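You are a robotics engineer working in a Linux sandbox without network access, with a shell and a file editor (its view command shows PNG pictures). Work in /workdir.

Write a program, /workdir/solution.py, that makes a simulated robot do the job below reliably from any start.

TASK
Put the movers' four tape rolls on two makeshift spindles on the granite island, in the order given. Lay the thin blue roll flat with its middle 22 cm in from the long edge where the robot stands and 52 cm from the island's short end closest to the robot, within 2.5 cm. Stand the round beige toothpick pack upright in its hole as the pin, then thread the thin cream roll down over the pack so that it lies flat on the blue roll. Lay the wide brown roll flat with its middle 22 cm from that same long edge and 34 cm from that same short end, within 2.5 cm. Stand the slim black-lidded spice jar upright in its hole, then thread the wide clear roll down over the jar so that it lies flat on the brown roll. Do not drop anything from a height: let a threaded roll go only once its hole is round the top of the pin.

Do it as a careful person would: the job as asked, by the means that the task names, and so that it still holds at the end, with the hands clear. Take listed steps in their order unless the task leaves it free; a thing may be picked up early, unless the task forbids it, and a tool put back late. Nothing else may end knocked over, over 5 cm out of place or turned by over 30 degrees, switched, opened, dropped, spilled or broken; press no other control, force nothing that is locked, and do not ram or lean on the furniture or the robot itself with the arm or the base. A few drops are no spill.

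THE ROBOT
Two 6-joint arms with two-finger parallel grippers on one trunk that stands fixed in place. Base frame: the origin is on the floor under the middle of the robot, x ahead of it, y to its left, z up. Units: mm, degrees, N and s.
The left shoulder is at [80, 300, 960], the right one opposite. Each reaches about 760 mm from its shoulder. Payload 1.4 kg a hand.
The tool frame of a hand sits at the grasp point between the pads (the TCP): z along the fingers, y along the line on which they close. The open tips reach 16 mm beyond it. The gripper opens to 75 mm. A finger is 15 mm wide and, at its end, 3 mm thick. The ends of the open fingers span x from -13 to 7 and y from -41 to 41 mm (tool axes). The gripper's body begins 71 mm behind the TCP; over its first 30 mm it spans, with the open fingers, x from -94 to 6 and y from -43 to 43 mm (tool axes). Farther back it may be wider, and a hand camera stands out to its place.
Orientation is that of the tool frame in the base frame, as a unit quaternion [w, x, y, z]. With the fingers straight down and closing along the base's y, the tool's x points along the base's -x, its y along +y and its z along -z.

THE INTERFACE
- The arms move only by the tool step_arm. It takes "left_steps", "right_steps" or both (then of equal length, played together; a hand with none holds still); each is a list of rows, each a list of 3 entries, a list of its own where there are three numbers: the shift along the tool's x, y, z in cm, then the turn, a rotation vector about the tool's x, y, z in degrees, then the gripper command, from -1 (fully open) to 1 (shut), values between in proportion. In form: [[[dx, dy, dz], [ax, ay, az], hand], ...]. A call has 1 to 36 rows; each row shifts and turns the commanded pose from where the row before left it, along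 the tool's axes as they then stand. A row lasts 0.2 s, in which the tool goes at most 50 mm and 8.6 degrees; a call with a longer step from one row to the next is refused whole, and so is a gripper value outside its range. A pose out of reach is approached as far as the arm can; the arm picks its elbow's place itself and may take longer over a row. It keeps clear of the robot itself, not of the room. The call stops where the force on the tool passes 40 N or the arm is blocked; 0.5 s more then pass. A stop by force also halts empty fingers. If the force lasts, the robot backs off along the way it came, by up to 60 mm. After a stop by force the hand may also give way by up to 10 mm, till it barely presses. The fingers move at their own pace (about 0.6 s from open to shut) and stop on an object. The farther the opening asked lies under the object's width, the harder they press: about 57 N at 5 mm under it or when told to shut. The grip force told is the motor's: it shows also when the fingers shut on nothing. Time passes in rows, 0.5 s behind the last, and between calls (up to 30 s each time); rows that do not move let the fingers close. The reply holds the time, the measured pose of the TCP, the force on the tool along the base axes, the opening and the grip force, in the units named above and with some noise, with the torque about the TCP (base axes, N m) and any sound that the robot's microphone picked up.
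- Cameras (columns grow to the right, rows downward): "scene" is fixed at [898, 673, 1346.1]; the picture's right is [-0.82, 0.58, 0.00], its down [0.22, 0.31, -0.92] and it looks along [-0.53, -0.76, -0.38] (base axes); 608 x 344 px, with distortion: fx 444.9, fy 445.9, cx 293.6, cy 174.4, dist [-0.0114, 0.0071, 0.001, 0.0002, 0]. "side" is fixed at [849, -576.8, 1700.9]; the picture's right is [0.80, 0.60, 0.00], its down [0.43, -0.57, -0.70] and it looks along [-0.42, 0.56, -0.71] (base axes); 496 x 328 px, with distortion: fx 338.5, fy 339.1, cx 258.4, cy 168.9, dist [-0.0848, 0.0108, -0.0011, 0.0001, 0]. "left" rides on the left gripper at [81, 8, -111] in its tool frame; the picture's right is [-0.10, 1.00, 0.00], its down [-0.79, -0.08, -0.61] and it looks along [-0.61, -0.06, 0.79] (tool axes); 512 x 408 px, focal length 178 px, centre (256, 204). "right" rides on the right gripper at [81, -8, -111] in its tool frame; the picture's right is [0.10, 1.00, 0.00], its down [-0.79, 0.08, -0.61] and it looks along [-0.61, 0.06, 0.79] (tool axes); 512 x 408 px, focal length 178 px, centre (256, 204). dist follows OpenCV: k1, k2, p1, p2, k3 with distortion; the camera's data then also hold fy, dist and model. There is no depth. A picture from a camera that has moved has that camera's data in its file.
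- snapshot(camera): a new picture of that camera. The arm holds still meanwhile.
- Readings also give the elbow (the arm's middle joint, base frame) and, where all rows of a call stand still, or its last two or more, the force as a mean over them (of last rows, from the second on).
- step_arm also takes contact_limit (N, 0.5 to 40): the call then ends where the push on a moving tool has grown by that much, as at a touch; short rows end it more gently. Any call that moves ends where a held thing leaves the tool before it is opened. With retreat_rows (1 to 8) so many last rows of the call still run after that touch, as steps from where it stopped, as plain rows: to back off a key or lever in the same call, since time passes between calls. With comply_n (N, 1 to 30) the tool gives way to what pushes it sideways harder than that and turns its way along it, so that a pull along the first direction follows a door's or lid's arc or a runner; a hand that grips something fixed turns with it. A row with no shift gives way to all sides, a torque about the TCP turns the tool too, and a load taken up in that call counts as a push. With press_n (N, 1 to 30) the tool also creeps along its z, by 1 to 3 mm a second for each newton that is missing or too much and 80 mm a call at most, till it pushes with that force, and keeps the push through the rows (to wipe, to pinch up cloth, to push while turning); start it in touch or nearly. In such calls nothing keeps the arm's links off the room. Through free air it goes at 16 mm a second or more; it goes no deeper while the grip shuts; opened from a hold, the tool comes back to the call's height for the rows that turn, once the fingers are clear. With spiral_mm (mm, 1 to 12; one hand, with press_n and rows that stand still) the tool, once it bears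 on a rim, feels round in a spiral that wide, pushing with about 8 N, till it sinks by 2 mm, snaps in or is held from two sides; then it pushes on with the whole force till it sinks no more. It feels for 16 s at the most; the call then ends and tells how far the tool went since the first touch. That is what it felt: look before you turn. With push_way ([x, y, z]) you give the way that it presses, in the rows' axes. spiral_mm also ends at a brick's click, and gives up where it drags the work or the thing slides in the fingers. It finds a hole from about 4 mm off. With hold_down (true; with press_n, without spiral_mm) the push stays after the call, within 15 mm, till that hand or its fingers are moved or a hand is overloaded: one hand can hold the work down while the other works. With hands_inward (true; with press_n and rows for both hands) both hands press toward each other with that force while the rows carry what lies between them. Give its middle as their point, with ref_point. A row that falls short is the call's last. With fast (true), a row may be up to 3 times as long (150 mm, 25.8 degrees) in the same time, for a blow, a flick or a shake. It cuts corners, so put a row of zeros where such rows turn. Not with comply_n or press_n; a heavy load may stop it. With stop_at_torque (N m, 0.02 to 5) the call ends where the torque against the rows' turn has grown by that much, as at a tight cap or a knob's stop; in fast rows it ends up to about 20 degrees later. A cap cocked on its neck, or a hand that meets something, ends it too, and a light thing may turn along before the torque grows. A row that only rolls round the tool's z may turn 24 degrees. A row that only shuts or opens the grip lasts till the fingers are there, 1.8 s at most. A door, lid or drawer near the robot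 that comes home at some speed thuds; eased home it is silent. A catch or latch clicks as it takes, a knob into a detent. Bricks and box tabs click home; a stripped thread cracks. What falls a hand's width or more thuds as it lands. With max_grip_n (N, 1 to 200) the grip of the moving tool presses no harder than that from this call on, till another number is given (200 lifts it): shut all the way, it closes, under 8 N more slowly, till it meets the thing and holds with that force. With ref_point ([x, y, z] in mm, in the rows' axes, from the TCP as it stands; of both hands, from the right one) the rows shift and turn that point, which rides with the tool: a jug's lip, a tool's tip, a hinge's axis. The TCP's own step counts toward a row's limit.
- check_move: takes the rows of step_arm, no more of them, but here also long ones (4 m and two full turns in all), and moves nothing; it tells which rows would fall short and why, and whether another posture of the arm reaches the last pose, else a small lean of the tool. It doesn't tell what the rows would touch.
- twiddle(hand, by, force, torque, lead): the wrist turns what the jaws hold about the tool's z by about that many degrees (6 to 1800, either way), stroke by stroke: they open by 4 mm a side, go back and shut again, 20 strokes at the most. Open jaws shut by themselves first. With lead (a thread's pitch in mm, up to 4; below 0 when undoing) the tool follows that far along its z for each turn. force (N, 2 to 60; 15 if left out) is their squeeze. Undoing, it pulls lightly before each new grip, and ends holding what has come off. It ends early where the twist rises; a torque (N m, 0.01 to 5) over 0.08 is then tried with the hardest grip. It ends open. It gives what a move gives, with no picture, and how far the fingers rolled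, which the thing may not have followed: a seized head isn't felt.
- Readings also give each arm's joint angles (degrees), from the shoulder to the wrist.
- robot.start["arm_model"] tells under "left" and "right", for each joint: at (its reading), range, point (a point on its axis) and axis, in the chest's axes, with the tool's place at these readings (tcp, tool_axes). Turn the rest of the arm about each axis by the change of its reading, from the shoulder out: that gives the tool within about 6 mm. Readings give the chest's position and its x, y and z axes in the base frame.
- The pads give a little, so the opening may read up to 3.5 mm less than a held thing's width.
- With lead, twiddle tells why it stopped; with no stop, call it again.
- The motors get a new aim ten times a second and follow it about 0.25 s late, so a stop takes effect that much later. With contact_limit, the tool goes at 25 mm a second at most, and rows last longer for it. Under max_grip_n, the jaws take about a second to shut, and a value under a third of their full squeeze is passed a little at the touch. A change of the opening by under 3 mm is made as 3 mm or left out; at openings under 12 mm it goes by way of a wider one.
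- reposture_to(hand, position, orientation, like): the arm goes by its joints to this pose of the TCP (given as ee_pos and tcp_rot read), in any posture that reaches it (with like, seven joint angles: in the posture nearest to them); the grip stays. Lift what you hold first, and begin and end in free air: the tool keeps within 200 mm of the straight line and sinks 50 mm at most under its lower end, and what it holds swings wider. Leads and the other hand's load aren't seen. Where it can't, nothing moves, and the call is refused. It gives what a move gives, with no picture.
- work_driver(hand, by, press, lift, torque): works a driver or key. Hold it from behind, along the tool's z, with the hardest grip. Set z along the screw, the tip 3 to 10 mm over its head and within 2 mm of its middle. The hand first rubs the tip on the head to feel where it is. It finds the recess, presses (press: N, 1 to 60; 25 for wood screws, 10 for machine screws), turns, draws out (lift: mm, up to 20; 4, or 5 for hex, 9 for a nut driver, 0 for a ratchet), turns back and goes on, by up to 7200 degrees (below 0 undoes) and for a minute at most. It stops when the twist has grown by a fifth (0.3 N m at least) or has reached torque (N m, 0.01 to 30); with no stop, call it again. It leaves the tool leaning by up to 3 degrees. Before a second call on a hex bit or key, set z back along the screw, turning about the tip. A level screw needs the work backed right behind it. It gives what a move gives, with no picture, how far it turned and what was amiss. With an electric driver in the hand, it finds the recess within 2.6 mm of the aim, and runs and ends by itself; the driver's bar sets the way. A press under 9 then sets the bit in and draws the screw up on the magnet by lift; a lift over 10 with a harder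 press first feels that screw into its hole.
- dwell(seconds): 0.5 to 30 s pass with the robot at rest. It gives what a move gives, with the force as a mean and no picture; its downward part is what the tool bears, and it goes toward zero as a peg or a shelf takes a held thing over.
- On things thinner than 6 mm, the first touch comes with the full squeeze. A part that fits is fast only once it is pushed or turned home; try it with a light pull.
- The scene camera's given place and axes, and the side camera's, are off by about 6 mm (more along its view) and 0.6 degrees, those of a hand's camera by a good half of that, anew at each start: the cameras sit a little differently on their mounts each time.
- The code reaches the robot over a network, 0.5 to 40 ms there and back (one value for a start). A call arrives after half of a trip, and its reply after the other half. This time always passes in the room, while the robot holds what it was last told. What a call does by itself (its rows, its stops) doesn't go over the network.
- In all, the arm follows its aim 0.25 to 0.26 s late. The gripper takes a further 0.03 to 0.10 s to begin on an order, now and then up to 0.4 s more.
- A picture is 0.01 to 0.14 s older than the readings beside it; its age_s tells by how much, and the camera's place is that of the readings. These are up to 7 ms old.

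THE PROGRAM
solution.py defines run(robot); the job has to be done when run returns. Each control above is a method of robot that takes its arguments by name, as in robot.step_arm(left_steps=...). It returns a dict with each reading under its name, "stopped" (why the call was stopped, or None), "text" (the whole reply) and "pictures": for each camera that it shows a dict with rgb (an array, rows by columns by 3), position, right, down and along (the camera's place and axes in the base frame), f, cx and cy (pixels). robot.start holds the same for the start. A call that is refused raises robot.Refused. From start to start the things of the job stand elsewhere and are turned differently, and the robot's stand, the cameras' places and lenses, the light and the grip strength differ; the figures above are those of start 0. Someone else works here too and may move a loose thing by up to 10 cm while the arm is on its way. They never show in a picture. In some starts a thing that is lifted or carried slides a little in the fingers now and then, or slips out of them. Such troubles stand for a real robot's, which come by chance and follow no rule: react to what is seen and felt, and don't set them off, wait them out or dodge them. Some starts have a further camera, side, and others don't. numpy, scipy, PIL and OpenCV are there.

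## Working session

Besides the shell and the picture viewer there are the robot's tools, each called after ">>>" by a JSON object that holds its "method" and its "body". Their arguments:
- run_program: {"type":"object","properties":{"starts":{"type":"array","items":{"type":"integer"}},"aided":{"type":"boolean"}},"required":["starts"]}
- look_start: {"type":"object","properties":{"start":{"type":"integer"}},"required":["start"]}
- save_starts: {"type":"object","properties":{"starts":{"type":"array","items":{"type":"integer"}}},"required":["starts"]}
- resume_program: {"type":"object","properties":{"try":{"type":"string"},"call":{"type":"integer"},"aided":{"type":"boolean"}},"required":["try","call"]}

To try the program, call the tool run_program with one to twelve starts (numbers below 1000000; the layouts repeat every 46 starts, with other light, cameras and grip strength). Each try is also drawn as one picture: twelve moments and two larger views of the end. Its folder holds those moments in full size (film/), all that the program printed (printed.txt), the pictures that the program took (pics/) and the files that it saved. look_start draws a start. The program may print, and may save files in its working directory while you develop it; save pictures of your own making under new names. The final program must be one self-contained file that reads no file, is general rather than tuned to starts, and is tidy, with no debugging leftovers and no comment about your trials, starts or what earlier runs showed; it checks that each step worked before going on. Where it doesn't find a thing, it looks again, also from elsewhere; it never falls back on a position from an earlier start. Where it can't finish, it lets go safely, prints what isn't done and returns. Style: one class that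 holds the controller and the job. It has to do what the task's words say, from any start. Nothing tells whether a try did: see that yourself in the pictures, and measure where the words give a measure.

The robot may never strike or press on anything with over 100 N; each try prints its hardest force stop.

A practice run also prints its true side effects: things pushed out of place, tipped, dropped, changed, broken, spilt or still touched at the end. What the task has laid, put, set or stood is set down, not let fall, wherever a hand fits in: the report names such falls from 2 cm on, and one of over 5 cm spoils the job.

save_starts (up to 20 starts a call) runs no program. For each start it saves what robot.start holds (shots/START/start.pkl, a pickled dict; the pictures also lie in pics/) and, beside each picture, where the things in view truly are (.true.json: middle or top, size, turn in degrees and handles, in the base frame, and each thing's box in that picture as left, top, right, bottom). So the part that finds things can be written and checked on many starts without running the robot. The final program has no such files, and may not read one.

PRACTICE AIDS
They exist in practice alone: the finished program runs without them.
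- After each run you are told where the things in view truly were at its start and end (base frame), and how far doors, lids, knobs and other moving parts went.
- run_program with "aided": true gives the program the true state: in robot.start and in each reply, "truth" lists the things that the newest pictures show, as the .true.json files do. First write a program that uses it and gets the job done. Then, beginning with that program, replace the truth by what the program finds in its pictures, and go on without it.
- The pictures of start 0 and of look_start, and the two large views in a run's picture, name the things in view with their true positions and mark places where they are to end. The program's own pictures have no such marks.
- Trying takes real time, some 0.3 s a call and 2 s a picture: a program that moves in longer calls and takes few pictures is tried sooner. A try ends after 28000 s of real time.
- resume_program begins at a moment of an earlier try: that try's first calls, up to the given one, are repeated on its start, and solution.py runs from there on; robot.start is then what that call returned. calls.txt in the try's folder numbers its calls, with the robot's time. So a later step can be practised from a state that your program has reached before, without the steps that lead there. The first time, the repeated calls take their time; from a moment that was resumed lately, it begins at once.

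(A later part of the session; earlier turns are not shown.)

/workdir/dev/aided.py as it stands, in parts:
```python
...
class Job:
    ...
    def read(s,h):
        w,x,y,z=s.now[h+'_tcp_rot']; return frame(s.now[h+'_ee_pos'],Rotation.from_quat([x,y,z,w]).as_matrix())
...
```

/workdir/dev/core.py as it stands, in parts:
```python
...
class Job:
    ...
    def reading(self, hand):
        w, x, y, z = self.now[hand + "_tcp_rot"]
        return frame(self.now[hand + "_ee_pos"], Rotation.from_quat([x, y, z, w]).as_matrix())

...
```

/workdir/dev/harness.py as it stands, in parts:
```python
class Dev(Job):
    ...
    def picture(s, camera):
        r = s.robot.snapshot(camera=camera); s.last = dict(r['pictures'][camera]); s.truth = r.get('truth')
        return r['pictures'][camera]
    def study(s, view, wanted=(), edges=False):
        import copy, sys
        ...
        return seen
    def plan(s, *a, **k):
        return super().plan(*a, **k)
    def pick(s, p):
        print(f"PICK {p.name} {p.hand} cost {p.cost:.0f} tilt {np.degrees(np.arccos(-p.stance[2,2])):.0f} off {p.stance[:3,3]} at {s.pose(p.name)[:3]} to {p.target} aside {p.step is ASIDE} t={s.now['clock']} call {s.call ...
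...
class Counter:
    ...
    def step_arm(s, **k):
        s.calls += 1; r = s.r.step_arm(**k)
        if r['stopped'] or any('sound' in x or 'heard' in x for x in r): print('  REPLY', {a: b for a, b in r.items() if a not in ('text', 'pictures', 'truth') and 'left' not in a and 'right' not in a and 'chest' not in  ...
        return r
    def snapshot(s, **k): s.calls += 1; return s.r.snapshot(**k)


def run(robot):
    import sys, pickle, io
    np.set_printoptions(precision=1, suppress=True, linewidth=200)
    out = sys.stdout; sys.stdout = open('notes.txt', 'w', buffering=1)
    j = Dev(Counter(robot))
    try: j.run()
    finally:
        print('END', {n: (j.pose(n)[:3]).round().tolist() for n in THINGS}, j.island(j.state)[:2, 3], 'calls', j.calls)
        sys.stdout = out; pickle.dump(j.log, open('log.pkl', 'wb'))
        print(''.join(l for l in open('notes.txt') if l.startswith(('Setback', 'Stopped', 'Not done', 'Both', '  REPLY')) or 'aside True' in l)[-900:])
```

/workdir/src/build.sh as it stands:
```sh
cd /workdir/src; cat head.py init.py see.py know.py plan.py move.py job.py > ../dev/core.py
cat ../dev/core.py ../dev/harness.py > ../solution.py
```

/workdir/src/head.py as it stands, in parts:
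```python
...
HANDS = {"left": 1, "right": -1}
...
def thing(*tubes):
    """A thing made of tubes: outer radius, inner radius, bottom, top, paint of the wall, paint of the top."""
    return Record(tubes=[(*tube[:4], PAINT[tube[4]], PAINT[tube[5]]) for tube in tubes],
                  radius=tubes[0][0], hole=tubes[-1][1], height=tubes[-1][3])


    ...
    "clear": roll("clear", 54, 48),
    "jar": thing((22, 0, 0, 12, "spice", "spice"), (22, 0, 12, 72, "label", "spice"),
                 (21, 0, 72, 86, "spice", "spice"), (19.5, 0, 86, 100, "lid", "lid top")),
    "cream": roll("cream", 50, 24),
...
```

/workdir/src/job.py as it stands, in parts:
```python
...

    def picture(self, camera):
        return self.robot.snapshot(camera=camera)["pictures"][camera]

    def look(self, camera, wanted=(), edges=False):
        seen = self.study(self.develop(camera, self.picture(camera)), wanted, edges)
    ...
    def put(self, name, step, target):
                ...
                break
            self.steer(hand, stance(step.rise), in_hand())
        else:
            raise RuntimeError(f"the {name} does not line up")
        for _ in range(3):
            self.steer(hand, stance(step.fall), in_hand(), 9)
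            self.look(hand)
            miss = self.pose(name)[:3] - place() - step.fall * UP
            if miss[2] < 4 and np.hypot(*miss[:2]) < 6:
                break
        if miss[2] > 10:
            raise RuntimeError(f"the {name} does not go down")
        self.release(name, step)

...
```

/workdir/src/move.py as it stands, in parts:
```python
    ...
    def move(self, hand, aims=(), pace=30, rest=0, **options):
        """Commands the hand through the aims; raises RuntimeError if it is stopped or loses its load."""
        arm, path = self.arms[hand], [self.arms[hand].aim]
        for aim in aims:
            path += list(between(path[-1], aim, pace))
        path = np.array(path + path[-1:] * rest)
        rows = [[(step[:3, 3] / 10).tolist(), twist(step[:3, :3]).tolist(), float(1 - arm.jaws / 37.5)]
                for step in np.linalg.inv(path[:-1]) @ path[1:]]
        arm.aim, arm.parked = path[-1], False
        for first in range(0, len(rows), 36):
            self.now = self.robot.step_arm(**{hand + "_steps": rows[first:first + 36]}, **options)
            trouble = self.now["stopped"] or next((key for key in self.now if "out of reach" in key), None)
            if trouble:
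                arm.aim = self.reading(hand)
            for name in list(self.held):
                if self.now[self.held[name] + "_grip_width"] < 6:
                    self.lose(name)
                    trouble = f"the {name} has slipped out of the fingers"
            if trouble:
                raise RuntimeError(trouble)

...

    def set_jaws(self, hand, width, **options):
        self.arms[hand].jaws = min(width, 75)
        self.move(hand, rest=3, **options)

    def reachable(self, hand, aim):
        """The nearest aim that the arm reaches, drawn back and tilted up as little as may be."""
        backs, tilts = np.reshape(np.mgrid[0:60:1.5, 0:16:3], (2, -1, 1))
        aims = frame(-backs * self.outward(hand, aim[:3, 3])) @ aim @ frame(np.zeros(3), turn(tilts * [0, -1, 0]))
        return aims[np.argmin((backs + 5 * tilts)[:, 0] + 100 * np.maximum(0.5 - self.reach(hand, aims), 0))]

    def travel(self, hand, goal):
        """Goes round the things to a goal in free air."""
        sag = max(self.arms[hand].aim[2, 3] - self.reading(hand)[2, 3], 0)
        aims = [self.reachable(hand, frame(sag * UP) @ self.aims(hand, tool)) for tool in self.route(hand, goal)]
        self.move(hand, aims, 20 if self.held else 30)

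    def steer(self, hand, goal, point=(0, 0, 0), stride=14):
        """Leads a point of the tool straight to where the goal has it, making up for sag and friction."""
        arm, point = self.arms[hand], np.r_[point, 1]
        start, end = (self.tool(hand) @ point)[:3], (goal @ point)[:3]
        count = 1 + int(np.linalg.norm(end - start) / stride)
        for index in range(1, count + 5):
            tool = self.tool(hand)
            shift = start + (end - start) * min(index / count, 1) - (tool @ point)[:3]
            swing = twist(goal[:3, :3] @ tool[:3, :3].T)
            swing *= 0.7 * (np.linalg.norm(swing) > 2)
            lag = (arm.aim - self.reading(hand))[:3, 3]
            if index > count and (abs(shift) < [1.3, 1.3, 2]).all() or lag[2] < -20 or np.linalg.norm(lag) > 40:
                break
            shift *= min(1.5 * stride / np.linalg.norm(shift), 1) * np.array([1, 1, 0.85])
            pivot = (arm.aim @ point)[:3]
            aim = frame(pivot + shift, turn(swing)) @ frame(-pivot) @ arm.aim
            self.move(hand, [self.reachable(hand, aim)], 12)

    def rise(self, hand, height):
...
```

```bash
cd /workdir/src; python3 - <<'EOF'
s=open('head.py').read()
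s=s.replace('''    "jar": thing((22, 0, 0, 12, "spice", "spice"), (22, 0, 12, 72, "label", "spice"),
                 (21, 0, 72, 86, "spice", "spice"), (19.5, 0, 86, 100, "lid", "lid top")),''','''    "jar": thing((22, 0, 3, 13, "spice", "spice"), (22, 0, 13, 71, "label", "spice"), (22, 0, 71, 76, "spice", "spice"),
                 (19.6, 0, 76, 86.5, "spice", "spice"), (19.5, 0, 86.5, 99.3, "lid", "lid top")),''')
open('head.py','w').write(s)
EOF
sh build.sh; cat > ../solution.py <<'EOF'
import numpy as np
from scipy.spatial.transform import Rotation
def run(robot):
    np.set_printoptions(precision=1,suppress=True,linewidth=200)
    now=robot.start
    def go(d,n=1):
        nonlocal now
        w,x,y,z=now['left_tcp_rot']; R=Rotation.from_quat([x,y,z,w]).as_matrix()
        now=robot.step_arm(left_steps=[[(R.T@np.array(d)/10/n).tolist(),[0,0,0],1]]*n)
        print(d,now['clock'],now['left_ee_pos'],[now['left_joint angles'][i] for i in(1,3,4)],now['left_ft_force'][2])
    def look():
        r=robot.snapshot(camera='left'); print('   jar',[(t['centre'],t['tilt']) for t in r['truth'] if 'jar' in t['name']],r['pictures']['left']['age_s'])
    print(now['left_ee_pos']); look()
    for d in (15,0,15,0,0,15,0,0,15,0,0,-10,0,0,-10,0,0):
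        go([-d/3,0,d] if d else [0,0,0],2 if d else 1); look()
EOF
```

```text
(no output)
```

>>> {"method": "resume_program", "body": {"try": "008_start27", "call": 160, "aided": true}}

```text
start 27: the program ran to its end; ended at 157 s after 35 calls; force stops 0; side effects: spice is still touched; picture: runs/009_start27/film.png
truly, at the start (base frame, mm): masking tape roll middle [487.0, -96.0, 926.0], turned 8.0 degrees; near corner of the island top [540.0, 50.0, 914.0], turned -90.0 degrees; toothpick pack middle [700.0, -60.0, 947.0], turned -90.0 degrees; masking tape roll middle [608.0, -256.0, 926.0], turned 154.0 degrees; packing tape roll middle [474.0, 244.0, 938.0], turned -98.0 degrees; paprika jar middle [730.0, 257.0, 964.0], turned -116.0 degrees; packing tape roll middle [620.0, 370.0, 938.0], turned -90.0 degrees; cutlery top drawer middle [599.0, 140.0, 769.0], slid to 0.0 (shut 0.0, open 430.0); toddler drawer middle [597.0, -560.0, 768.0], slid to 0.0 (shut 0.0, open 430.0); drinking glass middle [720.0, -450.0, 969.0], turned -90.0 degrees
truly, at the end (base frame, mm): masking tape roll middle [600.0, -37.0, 926.0], turned 11.0 degrees; near corner of the island top [540.0, 50.0, 914.0], turned -90.0 degrees; toothpick pack middle [603.0, -37.0, 947.0], turned -84.0 degrees; masking tape roll middle [604.0, -33.0, 950.0], turned 175.0 degrees; packing tape roll middle [601.0, 141.0, 938.0], turned -102.0 degrees; paprika jar middle [710.0, 258.0, 982.0], turned -116.0 degrees; packing tape roll middle [620.0, 370.0, 938.0], turned -90.0 degrees; ballpoint pen middle [846.0, 190.0, 921.0], turned -44.0 degrees; cutlery top drawer middle [599.0, 140.0, 769.0], slid to 0.0 (shut 0.0, open 430.0); drinking glass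 middle [720.0, -450.0, 969.0], turned -90.0 degrees
truly, parts that move: cutlery top drawer slides from 0 (shut) to 430 (open) mm: 0 at the start, 0 to 0 on the way, 0 at the end; toddler drawer slides from 0 (shut) to 430 (open) mm: 0 at the start, 0 to 0 on the way, 0 at the end; cutlery second drawer slides from 0 (shut) to 430 (open) mm: 0 at the start, 0 to 0 on the way, 0 at the end; wipes tub lid turns from 0 (shut) to 110 (open) degrees: -0 at the start, -0 to -0 on the way, -0 at the end
[735.4, 252.6, 1023.7]
   jar [([730.0, 257.0, 964.0], 1)] 0.049
[-5.0, 0, 15] 144.2 [732.9, 252.5, 1025.0] [49.4, 48.0, 15.8] -2.9
   jar [([727.0, 257.0, 964.0], 1)] 0.054
[0, 0, 0] 144.9 [732.9, 252.6, 1024.8] [49.4, 48.0, 15.8] -2.0
   jar [([727.0, 257.0, 964.0], 1)] 0.026
[-5.0, 0, 15] 145.9 [724.4, 253.2, 1025.3] [49.1, 46.2, 20.7] -4.5
   jar [([716.0, 258.0, 966.0], 4)] 0.021
[0, 0, 0] 146.6 [724.4, 252.9, 1025.6] [49.1, 46.2, 20.7] -3.6
   jar [([716.0, 258.0, 966.0], 4)] 0.05
[0, 0, 0] 147.3 [724.4, 252.9, 1025.6] [49.1, 46.2, 20.7] -4.2
   jar [([716.0, 258.0, 966.0], 4)] 0.046
[-5.0, 0, 15] 148.3 [720.2, 253.6, 1029.6] [48.9, 44.9, 23.1] -1.2
   jar [([711.0, 258.0, 968.0], 5)] 0.051
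[0, 0, 0] 149.0 [720.3, 252.6, 1029.0] [48.9, 44.9, 23.1] -2.8
   jar [([711.0, 258.0, 969.0], 5)] 0.047
[0, 0, 0] 149.7 [720.3, 252.6, 1029.2] [48.9, 44.9, 23.1] -1.8
   jar [([711.0, 258.0, 969.0], 5)] 0.042
[-5.0, 0, 15] 150.7 [715.3, 252.6, 1052.6] [48.0, 41.7, 26.6] 2.2
   jar [([706.0, 258.0, 992.0], 4)] 0.037
[0, 0, 0] 151.4 [714.5, 252.6, 1051.4] [48.0, 41.8, 26.7] -3.2
   jar [([705.0, 258.0, 991.0], 4)] 0.033
[0, 0, 0] 152.1 [714.5, 252.6, 1051.5] [47.9, 41.8, 26.7] -3.8
   jar [([705.0, 258.0, 991.0], 4)] 0.028
[3.3333333333333335, 0, -10] 153.1 [716.5, 253.0, 1049.0] [48.2, 42.2, 25.9] 2.2
   jar [([707.0, 258.0, 989.0], 4)] 0.024
[0, 0, 0] 153.8 [716.4, 253.2, 1048.9] [48.2, 42.2, 25.9] 1.7
   jar [([707.0, 258.0, 989.0], 4)] 0.053
[0, 0, 0] 154.5 [716.4, 253.2, 1048.8] [48.2, 42.2, 25.9] 1.2
   jar [([707.0, 258.0, 989.0], 4)] 0.048
[3.3333333333333335, 0, -10] 155.4 [719.1, 253.3, 1042.0] [48.4, 43.6, 24.1] 1.3
   jar [([710.0, 258.0, 982.0], 4)] 0.043
[0, 0, 0] 156.2 [719.0, 253.3, 1042.0] [48.4, 43.6, 24.1] 1.4
   jar [([710.0, 258.0, 982.0], 4)] 0.039
[0, 0, 0] 156.9 [719.0, 253.3, 1041.9] [48.4, 43.6, 24.1] 0.4
   jar [([710.0, 258.0, 982.0], 4)] 0.034
```

```bash
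cd /workdir; cat > solution.py <<'EOF'
import numpy as np
def run(robot):
    now=robot.start
    def show(): print(now['clock'],now['left_ee_pos'],[now['left_joint angles'][i] for i in(1,3,4)],now['left_ft_force'],[k for k in now if 'left' not in k and 'right' not in k])
    def look():
        r=robot.snapshot(camera='left'); print('   jar',[(t['centre'],t['tilt']) for t in r['truth'] if 'jar' in t['name']],r['pictures']['left']['age_s'],r['pictures']['left']['position'])
    show(); look(); look()
    for i in range(4):
        now=robot.step_arm(left_steps=[[[0,0,0],[0,0,0],1]]); show(); look()
EOF
```

```text
(no output)
```

>>> {"method": "resume_program", "body": {"try": "008_start27", "call": 166, "aided": true}}

```text
start 27: the program ran to its end; ended at 152 s after 10 calls; force stops 0; side effects: spice is still touched; picture: runs/010_start27/film.png
truly, at the start (base frame, mm): masking tape roll middle [487.0, -96.0, 926.0], turned 8.0 degrees; near corner of the island top [540.0, 50.0, 914.0], turned -90.0 degrees; toothpick pack middle [700.0, -60.0, 947.0], turned -90.0 degrees; masking tape roll middle [608.0, -256.0, 926.0], turned 154.0 degrees; packing tape roll middle [474.0, 244.0, 938.0], turned -98.0 degrees; paprika jar middle [730.0, 257.0, 964.0], turned -116.0 degrees; packing tape roll middle [620.0, 370.0, 938.0], turned -90.0 degrees; cutlery top drawer middle [599.0, 140.0, 769.0], slid to 0.0 (shut 0.0, open 430.0); toddler drawer middle [597.0, -560.0, 768.0], slid to 0.0 (shut 0.0, open 430.0); drinking glass middle [720.0, -450.0, 969.0], turned -90.0 degrees
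truly, at the end (base frame, mm): masking tape roll middle [600.0, -37.0, 926.0], turned 11.0 degrees; near corner of the island top [540.0, 50.0, 914.0], turned -90.0 degrees; toothpick pack middle [603.0, -37.0, 947.0], turned -84.0 degrees; masking tape roll middle [604.0, -33.0, 950.0], turned 175.0 degrees; packing tape roll middle [601.0, 141.0, 938.0], turned -102.0 degrees; paprika jar middle [723.0, 257.0, 1020.0], turned -116.0 degrees; packing tape roll middle [620.0, 370.0, 938.0], turned -90.0 degrees; ballpoint pen middle [846.0, 190.0, 921.0], turned -44.0 degrees; cutlery top drawer middle [599.0, 140.0, 769.0], slid to 0.0 (shut 0.0, open 430.0); drinking glass middle [720.0, -450.0, 969.0], turned -90.0 degrees
truly, parts that move: cutlery top drawer slides from 0 (shut) to 430 (open) mm: 0 at the start, 0 to 0 on the way, 0 at the end; toddler drawer slides from 0 (shut) to 430 (open) mm: 0 at the start, 0 to 0 on the way, 0 at the end
148.7 [734.2, 252.6, 1096.2] [52.6, 28.9, 27.6] [-12.1, 1.1, -4.4] ['stopped', 'text', 'clock', 'chest position', 'chest axes', 'truth', 'pictures', 'arm_model']
   jar [([724.0, 257.0, 1013.0], 1)] 0.031 [ 603.7  263.5 1056.6]
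   jar [([724.0, 257.0, 1012.0], 1)] 0.027 [ 603.7  263.3 1055.2]
149.4 [733.3, 252.5, 1084.1] [53.1, 29.2, 28.5] [-11.9, 0.9, -5.1] ['stopped', 'text', 'clock', 'chest position', 'chest axes', 'truth', 'pictures']
   jar [([723.0, 257.0, 1020.0], 2)] 0.023 [ 601.6  263.6 1048.5]
150.1 [733.3, 252.5, 1084.1] [53.1, 29.2, 28.5] [-11.5, 1.5, -5.5] ['stopped', 'text', 'clock', 'chest position', 'chest axes', 'truth', 'pictures']
   jar [([723.0, 257.0, 1020.0], 2)] 0.052 [ 601.6  263.6 1048.5]
150.9 [733.3, 252.5, 1084.1] [53.2, 29.2, 28.5] [-11.5, 0.1, -5.1] ['stopped', 'text', 'clock', 'chest position', 'chest axes', 'truth', 'pictures']
   jar [([723.0, 257.0, 1020.0], 2)] 0.037 [ 601.6  263.6 1048.5]
151.6 [733.3, 252.5, 1084.1] [53.2, 29.2, 28.5] [-11.2, 0.8, -5.8] ['stopped', 'text', 'clock', 'chest position', 'chest axes', 'truth', 'pictures']
   jar [([723.0, 257.0, 1020.0], 2)] 0.033 [ 601.6  263.6 1048.5]
```

```bash
cd /workdir/src; python3 - <<'EOF'
s=open('move.py').read()
s=s.replace('''        sag = max(self.arms[hand].aim[2, 3] - self.reading(hand)[2, 3], 0)
''','''        sag = max(self.arms[hand].aim[2, 3] - self.reading(hand)[2, 3], 12)
''')
s=s.replace('''            self.move(hand, [self.reachable(hand, aim)], 12)
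''','''            self.move(hand, [self.reachable(hand, aim)], 10, rest=1)
''')
s=s.replace('''    def set_jaws(''','''    def come_to_rest(self, hand):
        """A joint that sticks may break free late, so this waits till the readings stand still."""
        for _ in range(4):
            before = self.reading(hand)
            self.move(hand, rest=1)
            if abs(self.reading(hand) - before).max() < 1.5:
                break

    def set_jaws(''')
s=s.replace('''        arm.aim, arm.parked = path[-1], False
''','''        arm.aim, arm.parked = path[-1], arm.parked and not len(aims)
''')
open('move.py','w').write(s)
s=open('job.py').read()
s=s.replace('''    def picture(self, camera):
''','''    def picture(self, camera):
        if camera in HANDS:
            self.come_to_rest(camera)
''')
s=s.replace("if miss[2] < 4 and np.hypot(*miss[:2]) < 6:","if miss[2] < 5 and np.hypot(*miss[:2]) < 6:")
open('job.py','w').write(s)
s=open('../dev/harness.py').read()
s=s.replace('''        r = s.robot.snapshot(camera=camera); s.last = dict(r['pictures'][camera]); s.truth = r.get('truth')
        return r['pictures'][camera]
''','''        p = super().picture(camera); s.last = dict(p); s.truth = s.robot.truth
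        return p
''')
s=s.replace("s.calls += 1; return s.r.snapshot(**k)","s.calls += 1; r = s.r.snapshot(**k); s.truth = r.get('truth'); return r")
s=s.replace('''    def plan(s, *a, **k):
        return super().plan(*a, **k)
''','''    def move(s, hand, *a, **k):
        try: super().move(hand, *a, **k)
        finally: print(s.calls, s.now['clock'], hand, 'aim', s.arms[hand].aim[:3, 3], 'at', s.reading(hand)[:3, 3], s.now[hand + '_joint angles'], s.now[hand + '_ft_force'], s.now[hand + '_grip_width'], file=MOVES)
''')
s=s.replace("    out = sys.stdout;","    global MOVES; MOVES = open('moves.txt', 'w', buffering=1)\n    out = sys.stdout;")
open('../dev/harness.py','w').write(s)
EOF
sh build.sh
```

```text
(no output)
```

>>> {"method": "run_program", "body": {"starts": [3,7,12,15,17,21,23,33], "aided": true}}

```text
start 3: the program ran to its end; ended at 340 s after 344 calls; force stops 0; side effects: none; picture: runs/011_start3/film.png
truly, at the start (base frame, mm): masking tape roll middle [409.0, -261.0, 926.0], turned -2.0 degrees; near corner of the island top [490.0, -150.0, 914.0], turned -90.0 degrees; toothpick pack middle [650.0, -244.0, 947.0], turned -90.0 degrees; masking tape roll middle [448.0, -385.0, 926.0], turned 78.0 degrees; packing tape roll middle [516.0, 31.0, 938.0], turned -117.0 degrees; paprika jar middle [685.0, 56.0, 964.0], turned -96.0 degrees; packing tape roll middle [570.0, 186.0, 938.0], turned -90.0 degrees
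truly, at the end (base frame, mm): masking tape roll middle [553.0, -244.0, 926.0], turned 2.0 degrees; near corner of the island top [490.0, -150.0, 914.0], turned -90.0 degrees; toothpick pack middle [554.0, -244.0, 947.0], turned -90.0 degrees; masking tape roll middle [553.0, -239.0, 950.0], turned 97.0 degrees; packing tape roll middle [552.0, -65.0, 938.0], turned -128.0 degrees; paprika jar middle [552.0, -65.0, 964.0], turned -142.0 degrees; packing tape roll middle [551.0, -66.0, 986.0], turned -137.0 degrees; drinking glass middle [670.0, -650.0, 969.0], turned -90.0 degrees
truly, parts that move: cutlery top drawer slides from 0 (shut) to 430 (open) mm: 0 at the start, 0 to 0 on the way, 0 at the end; cutlery second drawer slides from 0 (shut) to 430 (open) mm: 0 at the start, 0 to 0 on the way, 0 at the end
solution.py:892: RuntimeWarning: divide by zero encountered in scalar divide
  shift *= min(1.5 * stride / np.linalg.norm(shift), 1) * np.array([1, 1, 0.85])
Setback: the place for the jar is not as it was
Both spindles are done.

start 7: the program ran to its end; ended at 263 s after 224 calls; force stops 0; side effects: none; picture: runs/011_start7/film.png
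truly, at the start (base frame, mm): masking tape roll middle [502.0, -157.0, 926.0], turned 6.0 degrees; near corner of the island top [540.0, 0.0, 914.0], turned -90.0 degrees; toothpick pack middle [700.0, -116.0, 947.0], turned -90.0 degrees; masking tape roll middle [614.0, -304.0, 926.0], turned -146.0 degrees; packing tape roll middle [598.0, 192.0, 938.0], turned -91.0 degrees; paprika jar middle [829.0, 267.0, 964.0], turned -116.0 degrees; packing tape roll middle [620.0, 314.0, 938.0], turned -90.0 degrees; cutlery top drawer middle [599.0, 90.0, 769.0], slid to 0.0 (shut 0.0, open 430.0); toddler drawer middle [597.0, -610.0, 768.0], slid to 0.0 (shut 0.0, open 430.0)
truly, at the end (base frame, mm): masking tape roll middle [602.0, -91.0, 926.0], turned 9.0 degrees; near corner of the island top [540.0, 0.0, 914.0], turned -90.0 degrees; toothpick pack middle [604.0, -94.0, 947.0], turned -97.0 degrees; masking tape roll middle [600.0, -91.0, 950.0], turned -122.0 degrees; packing tape roll middle [603.0, 85.0, 938.0], turned -104.0 degrees; paprika jar middle [829.0, 267.0, 964.0], turned -116.0 degrees; packing tape roll middle [620.0, 314.0, 938.0], turned -90.0 degrees; drinking glass middle [720.0, -500.0, 969.0], turned -90.0 degrees
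truly, parts that move: cutlery top drawer slides from 0 (shut) to 430 (open) mm: 0 at the start, 0 to 0 on the way, 0 at the end; toddler drawer slides from 0 (shut) to 430 (open) mm: 0 at the start, 0 to 0 on the way, 0 at the end; cutlery second drawer slides from 0 (shut) to 430 (open) mm: 0 at the start, 0 to 0 on the way, 0 at the end; wipes tub lid turns from 0 (shut) to 110 (open) degrees: -0 at the start, -0 to -0 on the way, -0 at the end
solution.py:892: RuntimeWarning: divide by zero encountered in scalar divide
  shift *= min(1.5 * stride / np.linalg.norm(shift), 1) * np.array([1, 1, 0.85])
 jar is out of reach or hemmed in
Setback: the jar is out of reach or hemmed in
Setback: the jar is out of reach or hemmed in
Setback: the jar is out of reach or hemmed in
Setback: the jar is out of reach or hemmed in
Setback: the jar is out of reach or hemmed in
Setback: the jar is out of reach or hemmed in
Setback: the jar is out of reach or hemmed in
Setback: the jar is out of reach or hemmed in
Setback: the jar is out of reach or hemmed in
Setback: the jar is out of reach or hemmed in
Setback: the jar is out of reach or hemmed in
Setback: the jar is out of reach or hemmed in
Setback: the jar is out of reach or hemmed in
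Setback: the jar is out of reach or hemmed in
Setback: the jar is out of reach or hemmed in
Setback: the jar is out of reach or hemmed in
Setback: the jar is out of reach or hemmed in
Not done: stand the spice jar in the brown roll; thread the clear roll over the jar

start 12: the program ran to its end; ended at 456 s after 466 calls; force stops 0; side effects: none; picture: runs/011_start12/film.png
truly, at the start (base frame, mm): masking tape roll middle [425.0, -220.0, 926.0], turned 2.0 degrees; near corner of the island top [540.0, -100.0, 914.0], turned -90.0 degrees; toothpick pack middle [700.0, -195.0, 947.0], turned -90.0 degrees; masking tape roll middle [588.0, -403.0, 926.0], turned 23.0 degrees; packing tape roll middle [469.0, 183.0, 938.0], turned -91.0 degrees; paprika jar middle [731.0, 68.0, 964.0], turned -178.0 degrees; packing tape roll middle [620.0, 235.0, 938.0], turned -90.0 degrees; cutlery top drawer middle [599.0, -10.0, 769.0], slid to 0.0 (shut 0.0, open 430.0)
truly, at the end (base frame, mm): masking tape roll middle [605.0, -196.0, 926.0], turned 2.0 degrees; near corner of the island top [540.0, -100.0, 914.0], turned -90.0 degrees; toothpick pack middle [606.0, -197.0, 947.0], turned -107.0 degrees; masking tape roll middle [605.0, -193.0, 950.0], turned 47.0 degrees; packing tape roll middle [603.0, -17.0, 938.0], turned -107.0 degrees; paprika jar middle [602.0, -19.0, 964.0], turned 156.0 degrees; packing tape roll middle [602.0, -23.0, 986.0], turned -158.0 degrees
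truly, parts that move: cutlery top drawer slides from 0 (shut) to 430 (open) mm: 0 at the start, 0 to 0 on the way, 0 at the end; cutlery second drawer slides from 0 (shut) to 430 (open) mm: 0 at the start, 0 to 0 on the way, 0 at the end; toddler drawer slides from 0 (shut) to 430 (open) mm: 0 at the start, 0 to 0 on the way, 0 at the end
solution.py:892: RuntimeWarning: divide by zero encountered in scalar divide
  shift *= min(1.5 * stride / np.linalg.norm(shift), 1) * np.array([1, 1, 0.85])
Setback: the place for the jar is not as it was
PICK clear left cost 34 tilt 41 off [ -7.7 -43.9  44. ] at [622.7 237.4 914.1] to [464.8  68.  914. ] aside True t=300.1 call 307
Setback: the clear cannot be put down as it is held
Both spindles are done.

start 15: the program ran to its end; ended at 245 s after 212 calls; force stops 0; side effects: none; picture: runs/011_start15/film.png
truly, at the start (base frame, mm): masking tape roll middle [424.0, -304.0, 926.0], turned -177.0 degrees; near corner of the island top [540.0, -200.0, 914.0], turned -90.0 degrees; toothpick pack middle [700.0, -299.0, 947.0], turned -90.0 degrees; masking tape roll middle [582.0, -420.0, 926.0], turned 114.0 degrees; packing tape roll middle [447.0, 59.0, 938.0], turned -141.0 degrees; paprika jar middle [808.0, 113.0, 964.0], turned 86.0 degrees; packing tape roll middle [620.0, 131.0, 938.0], turned -90.0 degrees
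truly, at the end (base frame, mm): masking tape roll middle [603.0, -294.0, 926.0], turned -170.0 degrees; near corner of the island top [540.0, -200.0, 914.0], turned -90.0 degrees; toothpick pack middle [604.0, -296.0, 947.0], turned -90.0 degrees; masking tape roll middle [605.0, -293.0, 950.0], turned 111.0 degrees; packing tape roll middle [604.0, -116.0, 938.0], turned -165.0 degrees; paprika jar middle [808.0, 113.0, 964.0], turned 86.0 degrees; packing tape roll middle [620.0, 131.0, 938.0], turned -90.0 degrees
truly, parts that move: cutlery top drawer slides from 0 (shut) to 430 (open) mm: 0 at the start, 0 to 0 on the way, 0 at the end; cutlery second drawer slides from 0 (shut) to 430 (open) mm: 0 at the start, 0 to 0 on the way, 0 at the end
solution.py:892: RuntimeWarning: divide by zero encountered in scalar divide
  shift *= min(1.5 * stride / np.linalg.norm(shift), 1) * np.array([1, 1, 0.85])
 jar is out of reach or hemmed in
Setback: the jar is out of reach or hemmed in
Setback: the jar is out of reach or hemmed in
Setback: the jar is out of reach or hemmed in
Setback: the jar is out of reach or hemmed in
Setback: the jar is out of reach or hemmed in
Setback: the jar is out of reach or hemmed in
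Setback: the jar is out of reach or hemmed in
Setback: the jar is out of reach or hemmed in
Setback: the jar is out of reach or hemmed in
Setback: the jar is out of reach or hemmed in
Setback: the jar is out of reach or hemmed in
Setback: the jar is out of reach or hemmed in
Setback: the jar is out of reach or hemmed in
Setback: the jar is out of reach or hemmed in
Setback: the jar is out of reach or hemmed in
Setback: the jar is out of reach or hemmed in
Setback: the jar is out of reach or hemmed in
Not done: stand the spice jar in the brown roll; thread the clear roll over the jar

start 17: the program ran to its end; ended at 627 s after 662 calls; force stops 0; side effects: none; picture: runs/011_start17/film.png
truly, at the start (base frame, mm): masking tape roll middle [461.0, -135.0, 926.0], turned -74.0 degrees; near corner of the island top [540.0, 0.0, 914.0], turned -90.0 degrees; toothpick pack middle [736.0, -160.0, 947.0], turned -90.0 degrees; masking tape roll middle [601.0, -283.0, 926.0], turned -174.0 degrees; packing tape roll middle [535.0, 116.0, 938.0], turned -61.0 degrees; paprika jar middle [811.0, 259.0, 964.0], turned -90.0 degrees; packing tape roll middle [659.0, 269.0, 938.0], turned 166.0 degrees; cutlery top drawer middle [599.0, 90.0, 769.0], slid to 0.0 (shut 0.0, open 430.0); toddler drawer middle [597.0, -610.0, 768.0], slid to 0.0 (shut 0.0, open 430.0)
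truly, at the end (base frame, mm): masking tape roll middle [601.0, -91.0, 926.0], turned -75.0 degrees; near corner of the island top [540.0, 0.0, 914.0], turned -90.0 degrees; toothpick pack middle [603.0, -93.0, 947.0], turned -81.0 degrees; masking tape roll middle [601.0, -92.0, 950.0], turned -157.0 degrees; packing tape roll middle [603.0, 87.0, 938.0], turned -60.0 degrees; paprika jar middle [604.0, 88.0, 964.0], turned -107.0 degrees; packing tape roll middle [603.0, 87.0, 986.0], turned 144.0 degrees; drinking glass middle [720.0, -500.0, 969.0], turned -90.0 degrees
truly, parts that move: cutlery top drawer slides from 0 (shut) to 430 (open) mm: 0 at the start, 0 to 0 on the way, 0 at the end; toddler drawer slides from 0 (shut) to 430 (open) mm: 0 at the start, 0 to 0 on the way, 0 at the end; cutlery second drawer slides from 0 (shut) to 430 (open) mm: 0 at the start, 0 to 0 on the way, 0 at the end; wipes tub lid turns from 0 (shut) to 110 (open) degrees: -0 at the start, -0 to -0 on the way, -0 at the end
solution.py:892: RuntimeWarning: divide by zero encountered in scalar divide
  shift *= min(1.5 * stride / np.linalg.norm(shift), 1) * np.array([1, 1, 0.85])
PICK clear left cost 54 tilt 44 off [-12.7 -42.7  43.6] at [662.9 270.  914. ] to [ 464.2 -130.6  914. ] aside True t=182.3 call 188
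Setback: the fingers do not get round the jar
Setback: the place for the jar is not as it was
Setback: the jar cannot be put down as it is held
Setback: the jar cannot be put down as it is held
Setback: the place for the jar is not as it was
Setback: the jar cannot be put down as it is held
Both spindles are done.

start 21: the program ran to its end; ended at 281 s after 287 calls; force stops 0; side effects: none; picture: runs/011_start21/film.png
truly, at the start (base frame, mm): masking tape roll middle [450.0, -141.0, 926.0], turned -90.0 degrees; near corner of the island top [490.0, 150.0, 914.0], turned -90.0 degrees; toothpick pack middle [650.0, -71.0, 947.0], turned -90.0 degrees; masking tape roll middle [570.0, -181.0, 926.0], turned -90.0 degrees; packing tape roll middle [436.0, 190.0, 938.0], turned 71.0 degrees; paprika jar middle [670.0, 328.0, 964.0], turned 114.0 degrees; packing tape roll middle [589.0, 457.0, 938.0], turned 69.0 degrees; cutlery top drawer middle [549.0, 240.0, 769.0], slid to 0.0 (shut 0.0, open 430.0); toddler drawer middle [547.0, -460.0, 768.0], slid to 0.0 (shut 0.0, open 430.0); permanent marker middle [628.0, -642.0, 923.0], turned -177.0 degrees
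truly, at the end (base frame, mm): masking tape roll middle [552.0, 54.0, 926.0], turned -44.0 degrees; near corner of the island top [490.0, 150.0, 914.0], turned -90.0 degrees; toothpick pack middle [555.0, 53.0, 947.0], turned -68.0 degrees; masking tape roll middle [552.0, 53.0, 950.0], turned -56.0 degrees; packing tape roll middle [554.0, 234.0, 938.0], turned 71.0 degrees; paprika jar middle [555.0, 232.0, 964.0], turned 105.0 degrees; packing tape roll middle [556.0, 228.0, 986.0], turned 43.0 degrees; drinking glass middle [670.0, -350.0, 969.0], turned -90.0 degrees; drinking glass middle [680.0, -450.0, 969.0], turned -90.0 degrees; toddler drawer middle [547.0, -460.0, 768.0], slid to 0.0 (shut 0.0, open 430.0); permanent marker middle [628.0, -642.0, 923.0], turned -177.0 degrees; cutlery top drawer middle [549.0, 240.0, 769.0], slid to 0.0 (shut 0.0, open 430.0); marker cap middle [632.0, -696.0, 922.0], turned -177.0 degrees
truly, parts that move: cutlery top drawer slides from 0 (shut) to 430 (open) mm: 0 at the start, 0 to 0 on the way, 0 at the end; toddler drawer slides from 0 (shut) to 430 (open) mm: 0 at the start, 0 to 0 on the way, 0 at the end; cutlery second drawer slides from 0 (shut) to 430 (open) mm: 0 at the start, 0 to 0 on the way, 0 at the end; wipes tub lid turns from 0 (shut) to 110 (open) degrees: -0 at the start, -0 to -0 on the way, -0 at the end
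Both spindles are done.

start 23: the program ran to its end; ended at 284 s after 323 calls; force stops 0; side effects: none; picture: runs/011_start23/film.png
truly, at the start (base frame, mm): masking tape roll middle [456.0, -428.0, 926.0], turned 102.0 degrees; near corner of the island top [490.0, -250.0, 914.0], turned -90.0 degrees; toothpick pack middle [679.0, -410.0, 947.0], turned -90.0 degrees; masking tape roll middle [591.0, -536.0, 926.0], turned 87.0 degrees; packing tape roll middle [400.0, 10.0, 938.0], turned -21.0 degrees; paprika jar middle [762.0, 23.0, 964.0], turned 42.0 degrees; packing tape roll middle [607.0, 59.0, 938.0], turned 138.0 degrees
truly, at the end (base frame, mm): masking tape roll middle [554.0, -343.0, 926.0], turned 117.0 degrees; near corner of the island top [490.0, -250.0, 914.0], turned -90.0 degrees; toothpick pack middle [555.0, -345.0, 947.0], turned -85.0 degrees; masking tape roll middle [556.0, -341.0, 950.0], turned 109.0 degrees; packing tape roll middle [552.0, -166.0, 938.0], turned -60.0 degrees; paprika jar middle [741.0, 29.0, 964.0], turned 42.0 degrees; packing tape roll middle [607.0, 59.0, 938.0], turned 138.0 degrees
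truly, parts that move: cutlery top drawer slides from 0 (shut) to 430 (open) mm: 0 at the start, 0 to 0 on the way, 0 at the end; cutlery second drawer slides from 0 (shut) to 430 (open) mm: 0 at the start, 0 to 0 on the way, 0 at the end; wipes tub lid turns from 0 (shut) to 110 (open) degrees: -0 at the start, -0 to -0 on the way, -0 at the end; toddler drawer slides from 0 (shut) to 430 (open) mm: 0 at the start, 0 to 0 on the way, 0 at the end
solution.py:892: RuntimeWarning: divide by zero encountered in scalar divide
  shift *= min(1.5 * stride / np.linalg.norm(shift), 1) * np.array([1, 1, 0.85])
n as it is held
Setback: the jar cannot be put down as it is held
Setback: the jar cannot be put down as it is held
Setback: the jar cannot be put down as it is held
Setback: the jar cannot be put down as it is held
Setback: the jar cannot be put down as it is held
Setback: the jar cannot be put down as it is held
Setback: the jar cannot be put down as it is held
Setback: the jar cannot be put down as it is held
Setback: the jar cannot be put down as it is held
Setback: the jar cannot be put down as it is held
Setback: the jar cannot be put down as it is held
Setback: the jar cannot be put down as it is held
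  REPLY {'stopped': "stopped in row 4 (left hand): the force on the tool changed by as much as was asked; the commanded pose now lies on the row's line, as far along as the tool got", 'clock': 269.0}
Not done: stand the spice jar in the brown roll; thread the clear roll over the jar

start 33: the program ran to its end; ended at 417 s after 436 calls; force stops 0; side effects: none; picture: runs/011_start33/film.png
truly, at the start (base frame, mm): masking tape roll middle [505.0, -97.0, 926.0], turned 77.0 degrees; near corner of the island top [540.0, 50.0, 914.0], turned -90.0 degrees; toothpick pack middle [737.0, -110.0, 947.0], turned -90.0 degrees; masking tape roll middle [657.0, -220.0, 926.0], turned -90.0 degrees; packing tape roll middle [540.0, 168.0, 938.0], turned -85.0 degrees; paprika jar middle [732.0, 76.0, 964.0], turned 106.0 degrees; packing tape roll middle [621.0, 352.0, 938.0], turned -78.0 degrees; cutlery top drawer middle [599.0, 140.0, 769.0], slid to 0.0 (shut 0.0, open 430.0); toddler drawer middle [597.0, -560.0, 768.0], slid to 0.0 (shut 0.0, open 430.0); drinking glass middle [720.0, -450.0, 969.0], turned -90.0 degrees
truly, at the end (base frame, mm): masking tape roll middle [603.0, -42.0, 926.0], turned 78.0 degrees; near corner of the island top [540.0, 50.0, 914.0], turned -90.0 degrees; toothpick pack middle [603.0, -45.0, 947.0], turned -81.0 degrees; masking tape roll middle [602.0, -43.0, 950.0], turned -71.0 degrees; packing tape roll middle [603.0, 136.0, 938.0], turned -83.0 degrees; paprika jar middle [605.0, 136.0, 964.0], turned 78.0 degrees; packing tape roll middle [605.0, 133.0, 986.0], turned -103.0 degrees; drinking glass middle [720.0, -450.0, 969.0], turned -90.0 degrees
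truly, parts that move: cutlery top drawer slides from 0 (shut) to 430 (open) mm: 0 at the start, 0 to 0 on the way, 0 at the end; toddler drawer slides from 0 (shut) to 430 (open) mm: 0 at the start, 0 to 0 on the way, 0 at the end; cutlery second drawer slides from 0 (shut) to 430 (open) mm: 0 at the start, 0 to 0 on the way, 0 at the end; wipes tub lid turns from 0 (shut) to 110 (open) degrees: -0 at the start, -0 to -0 on the way, -0 at the end
solution.py:892: RuntimeWarning: divide by zero encountered in scalar divide
  shift *= min(1.5 * stride / np.linalg.norm(shift), 1) * np.array([1, 1, 0.85])
Setback: right hand out of reach, approached as far as the arm can
Setback: the place for the jar is not as it was
Setback: the jar cannot be put down as it is held
Setback: the jar cannot be put down as it is held
Both spindles are done.
```

```bash
cd /workdir; ls; ls src dev runs | head -100; wc -l src/*; cat src/build.sh
```

```text
dev
ds
pics
runs
shots
solution.py
src
start0
view
dev:
__pycache__
aided.py
core.py
data.py
e1.py
e2.py
e3.py
e4.py
e5.py
e6.py
e7.py
e8.py
geo.py
grid.py
harness.py
kin.py
label.py
mont.py
p1.py
plan0.py
s1.py
s2.py
s3.py
showlog.py
summ.py
t1.py
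t10.py
t11.py
t12.py
t13.py
t14.py
t2.py
t3.py
t4.py
t5.py
t6.py
t7.py
t8.py
t9.py
track.py
v.py

runs:
002_start4
004_start0
005_start1
006_start0
006_start4
007_start12
007_start16
007_start21
007_start27
007_start3
007_start33
007_start6
007_start8
008_start0
008_start27
009_start27
010_start27
011_start12
011_start15
011_start17
011_start21
011_start23
011_start3
011_start33
011_start7

src:
build.sh
head.py
init.py
job.py
know.py
move.py
plan.py
see.py
    2 src/build.sh
  197 src/head.py
   26 src/init.py
  199 src/job.py
  202 src/know.py
   85 src/move.py
  170 src/plan.py
  229 src/see.py
 1110 total
cd /workdir/src; cat head.py init.py see.py know.py plan.py move.py job.py > ../dev/core.py
cat ../dev/core.py ../dev/harness.py > ../solution.py
```

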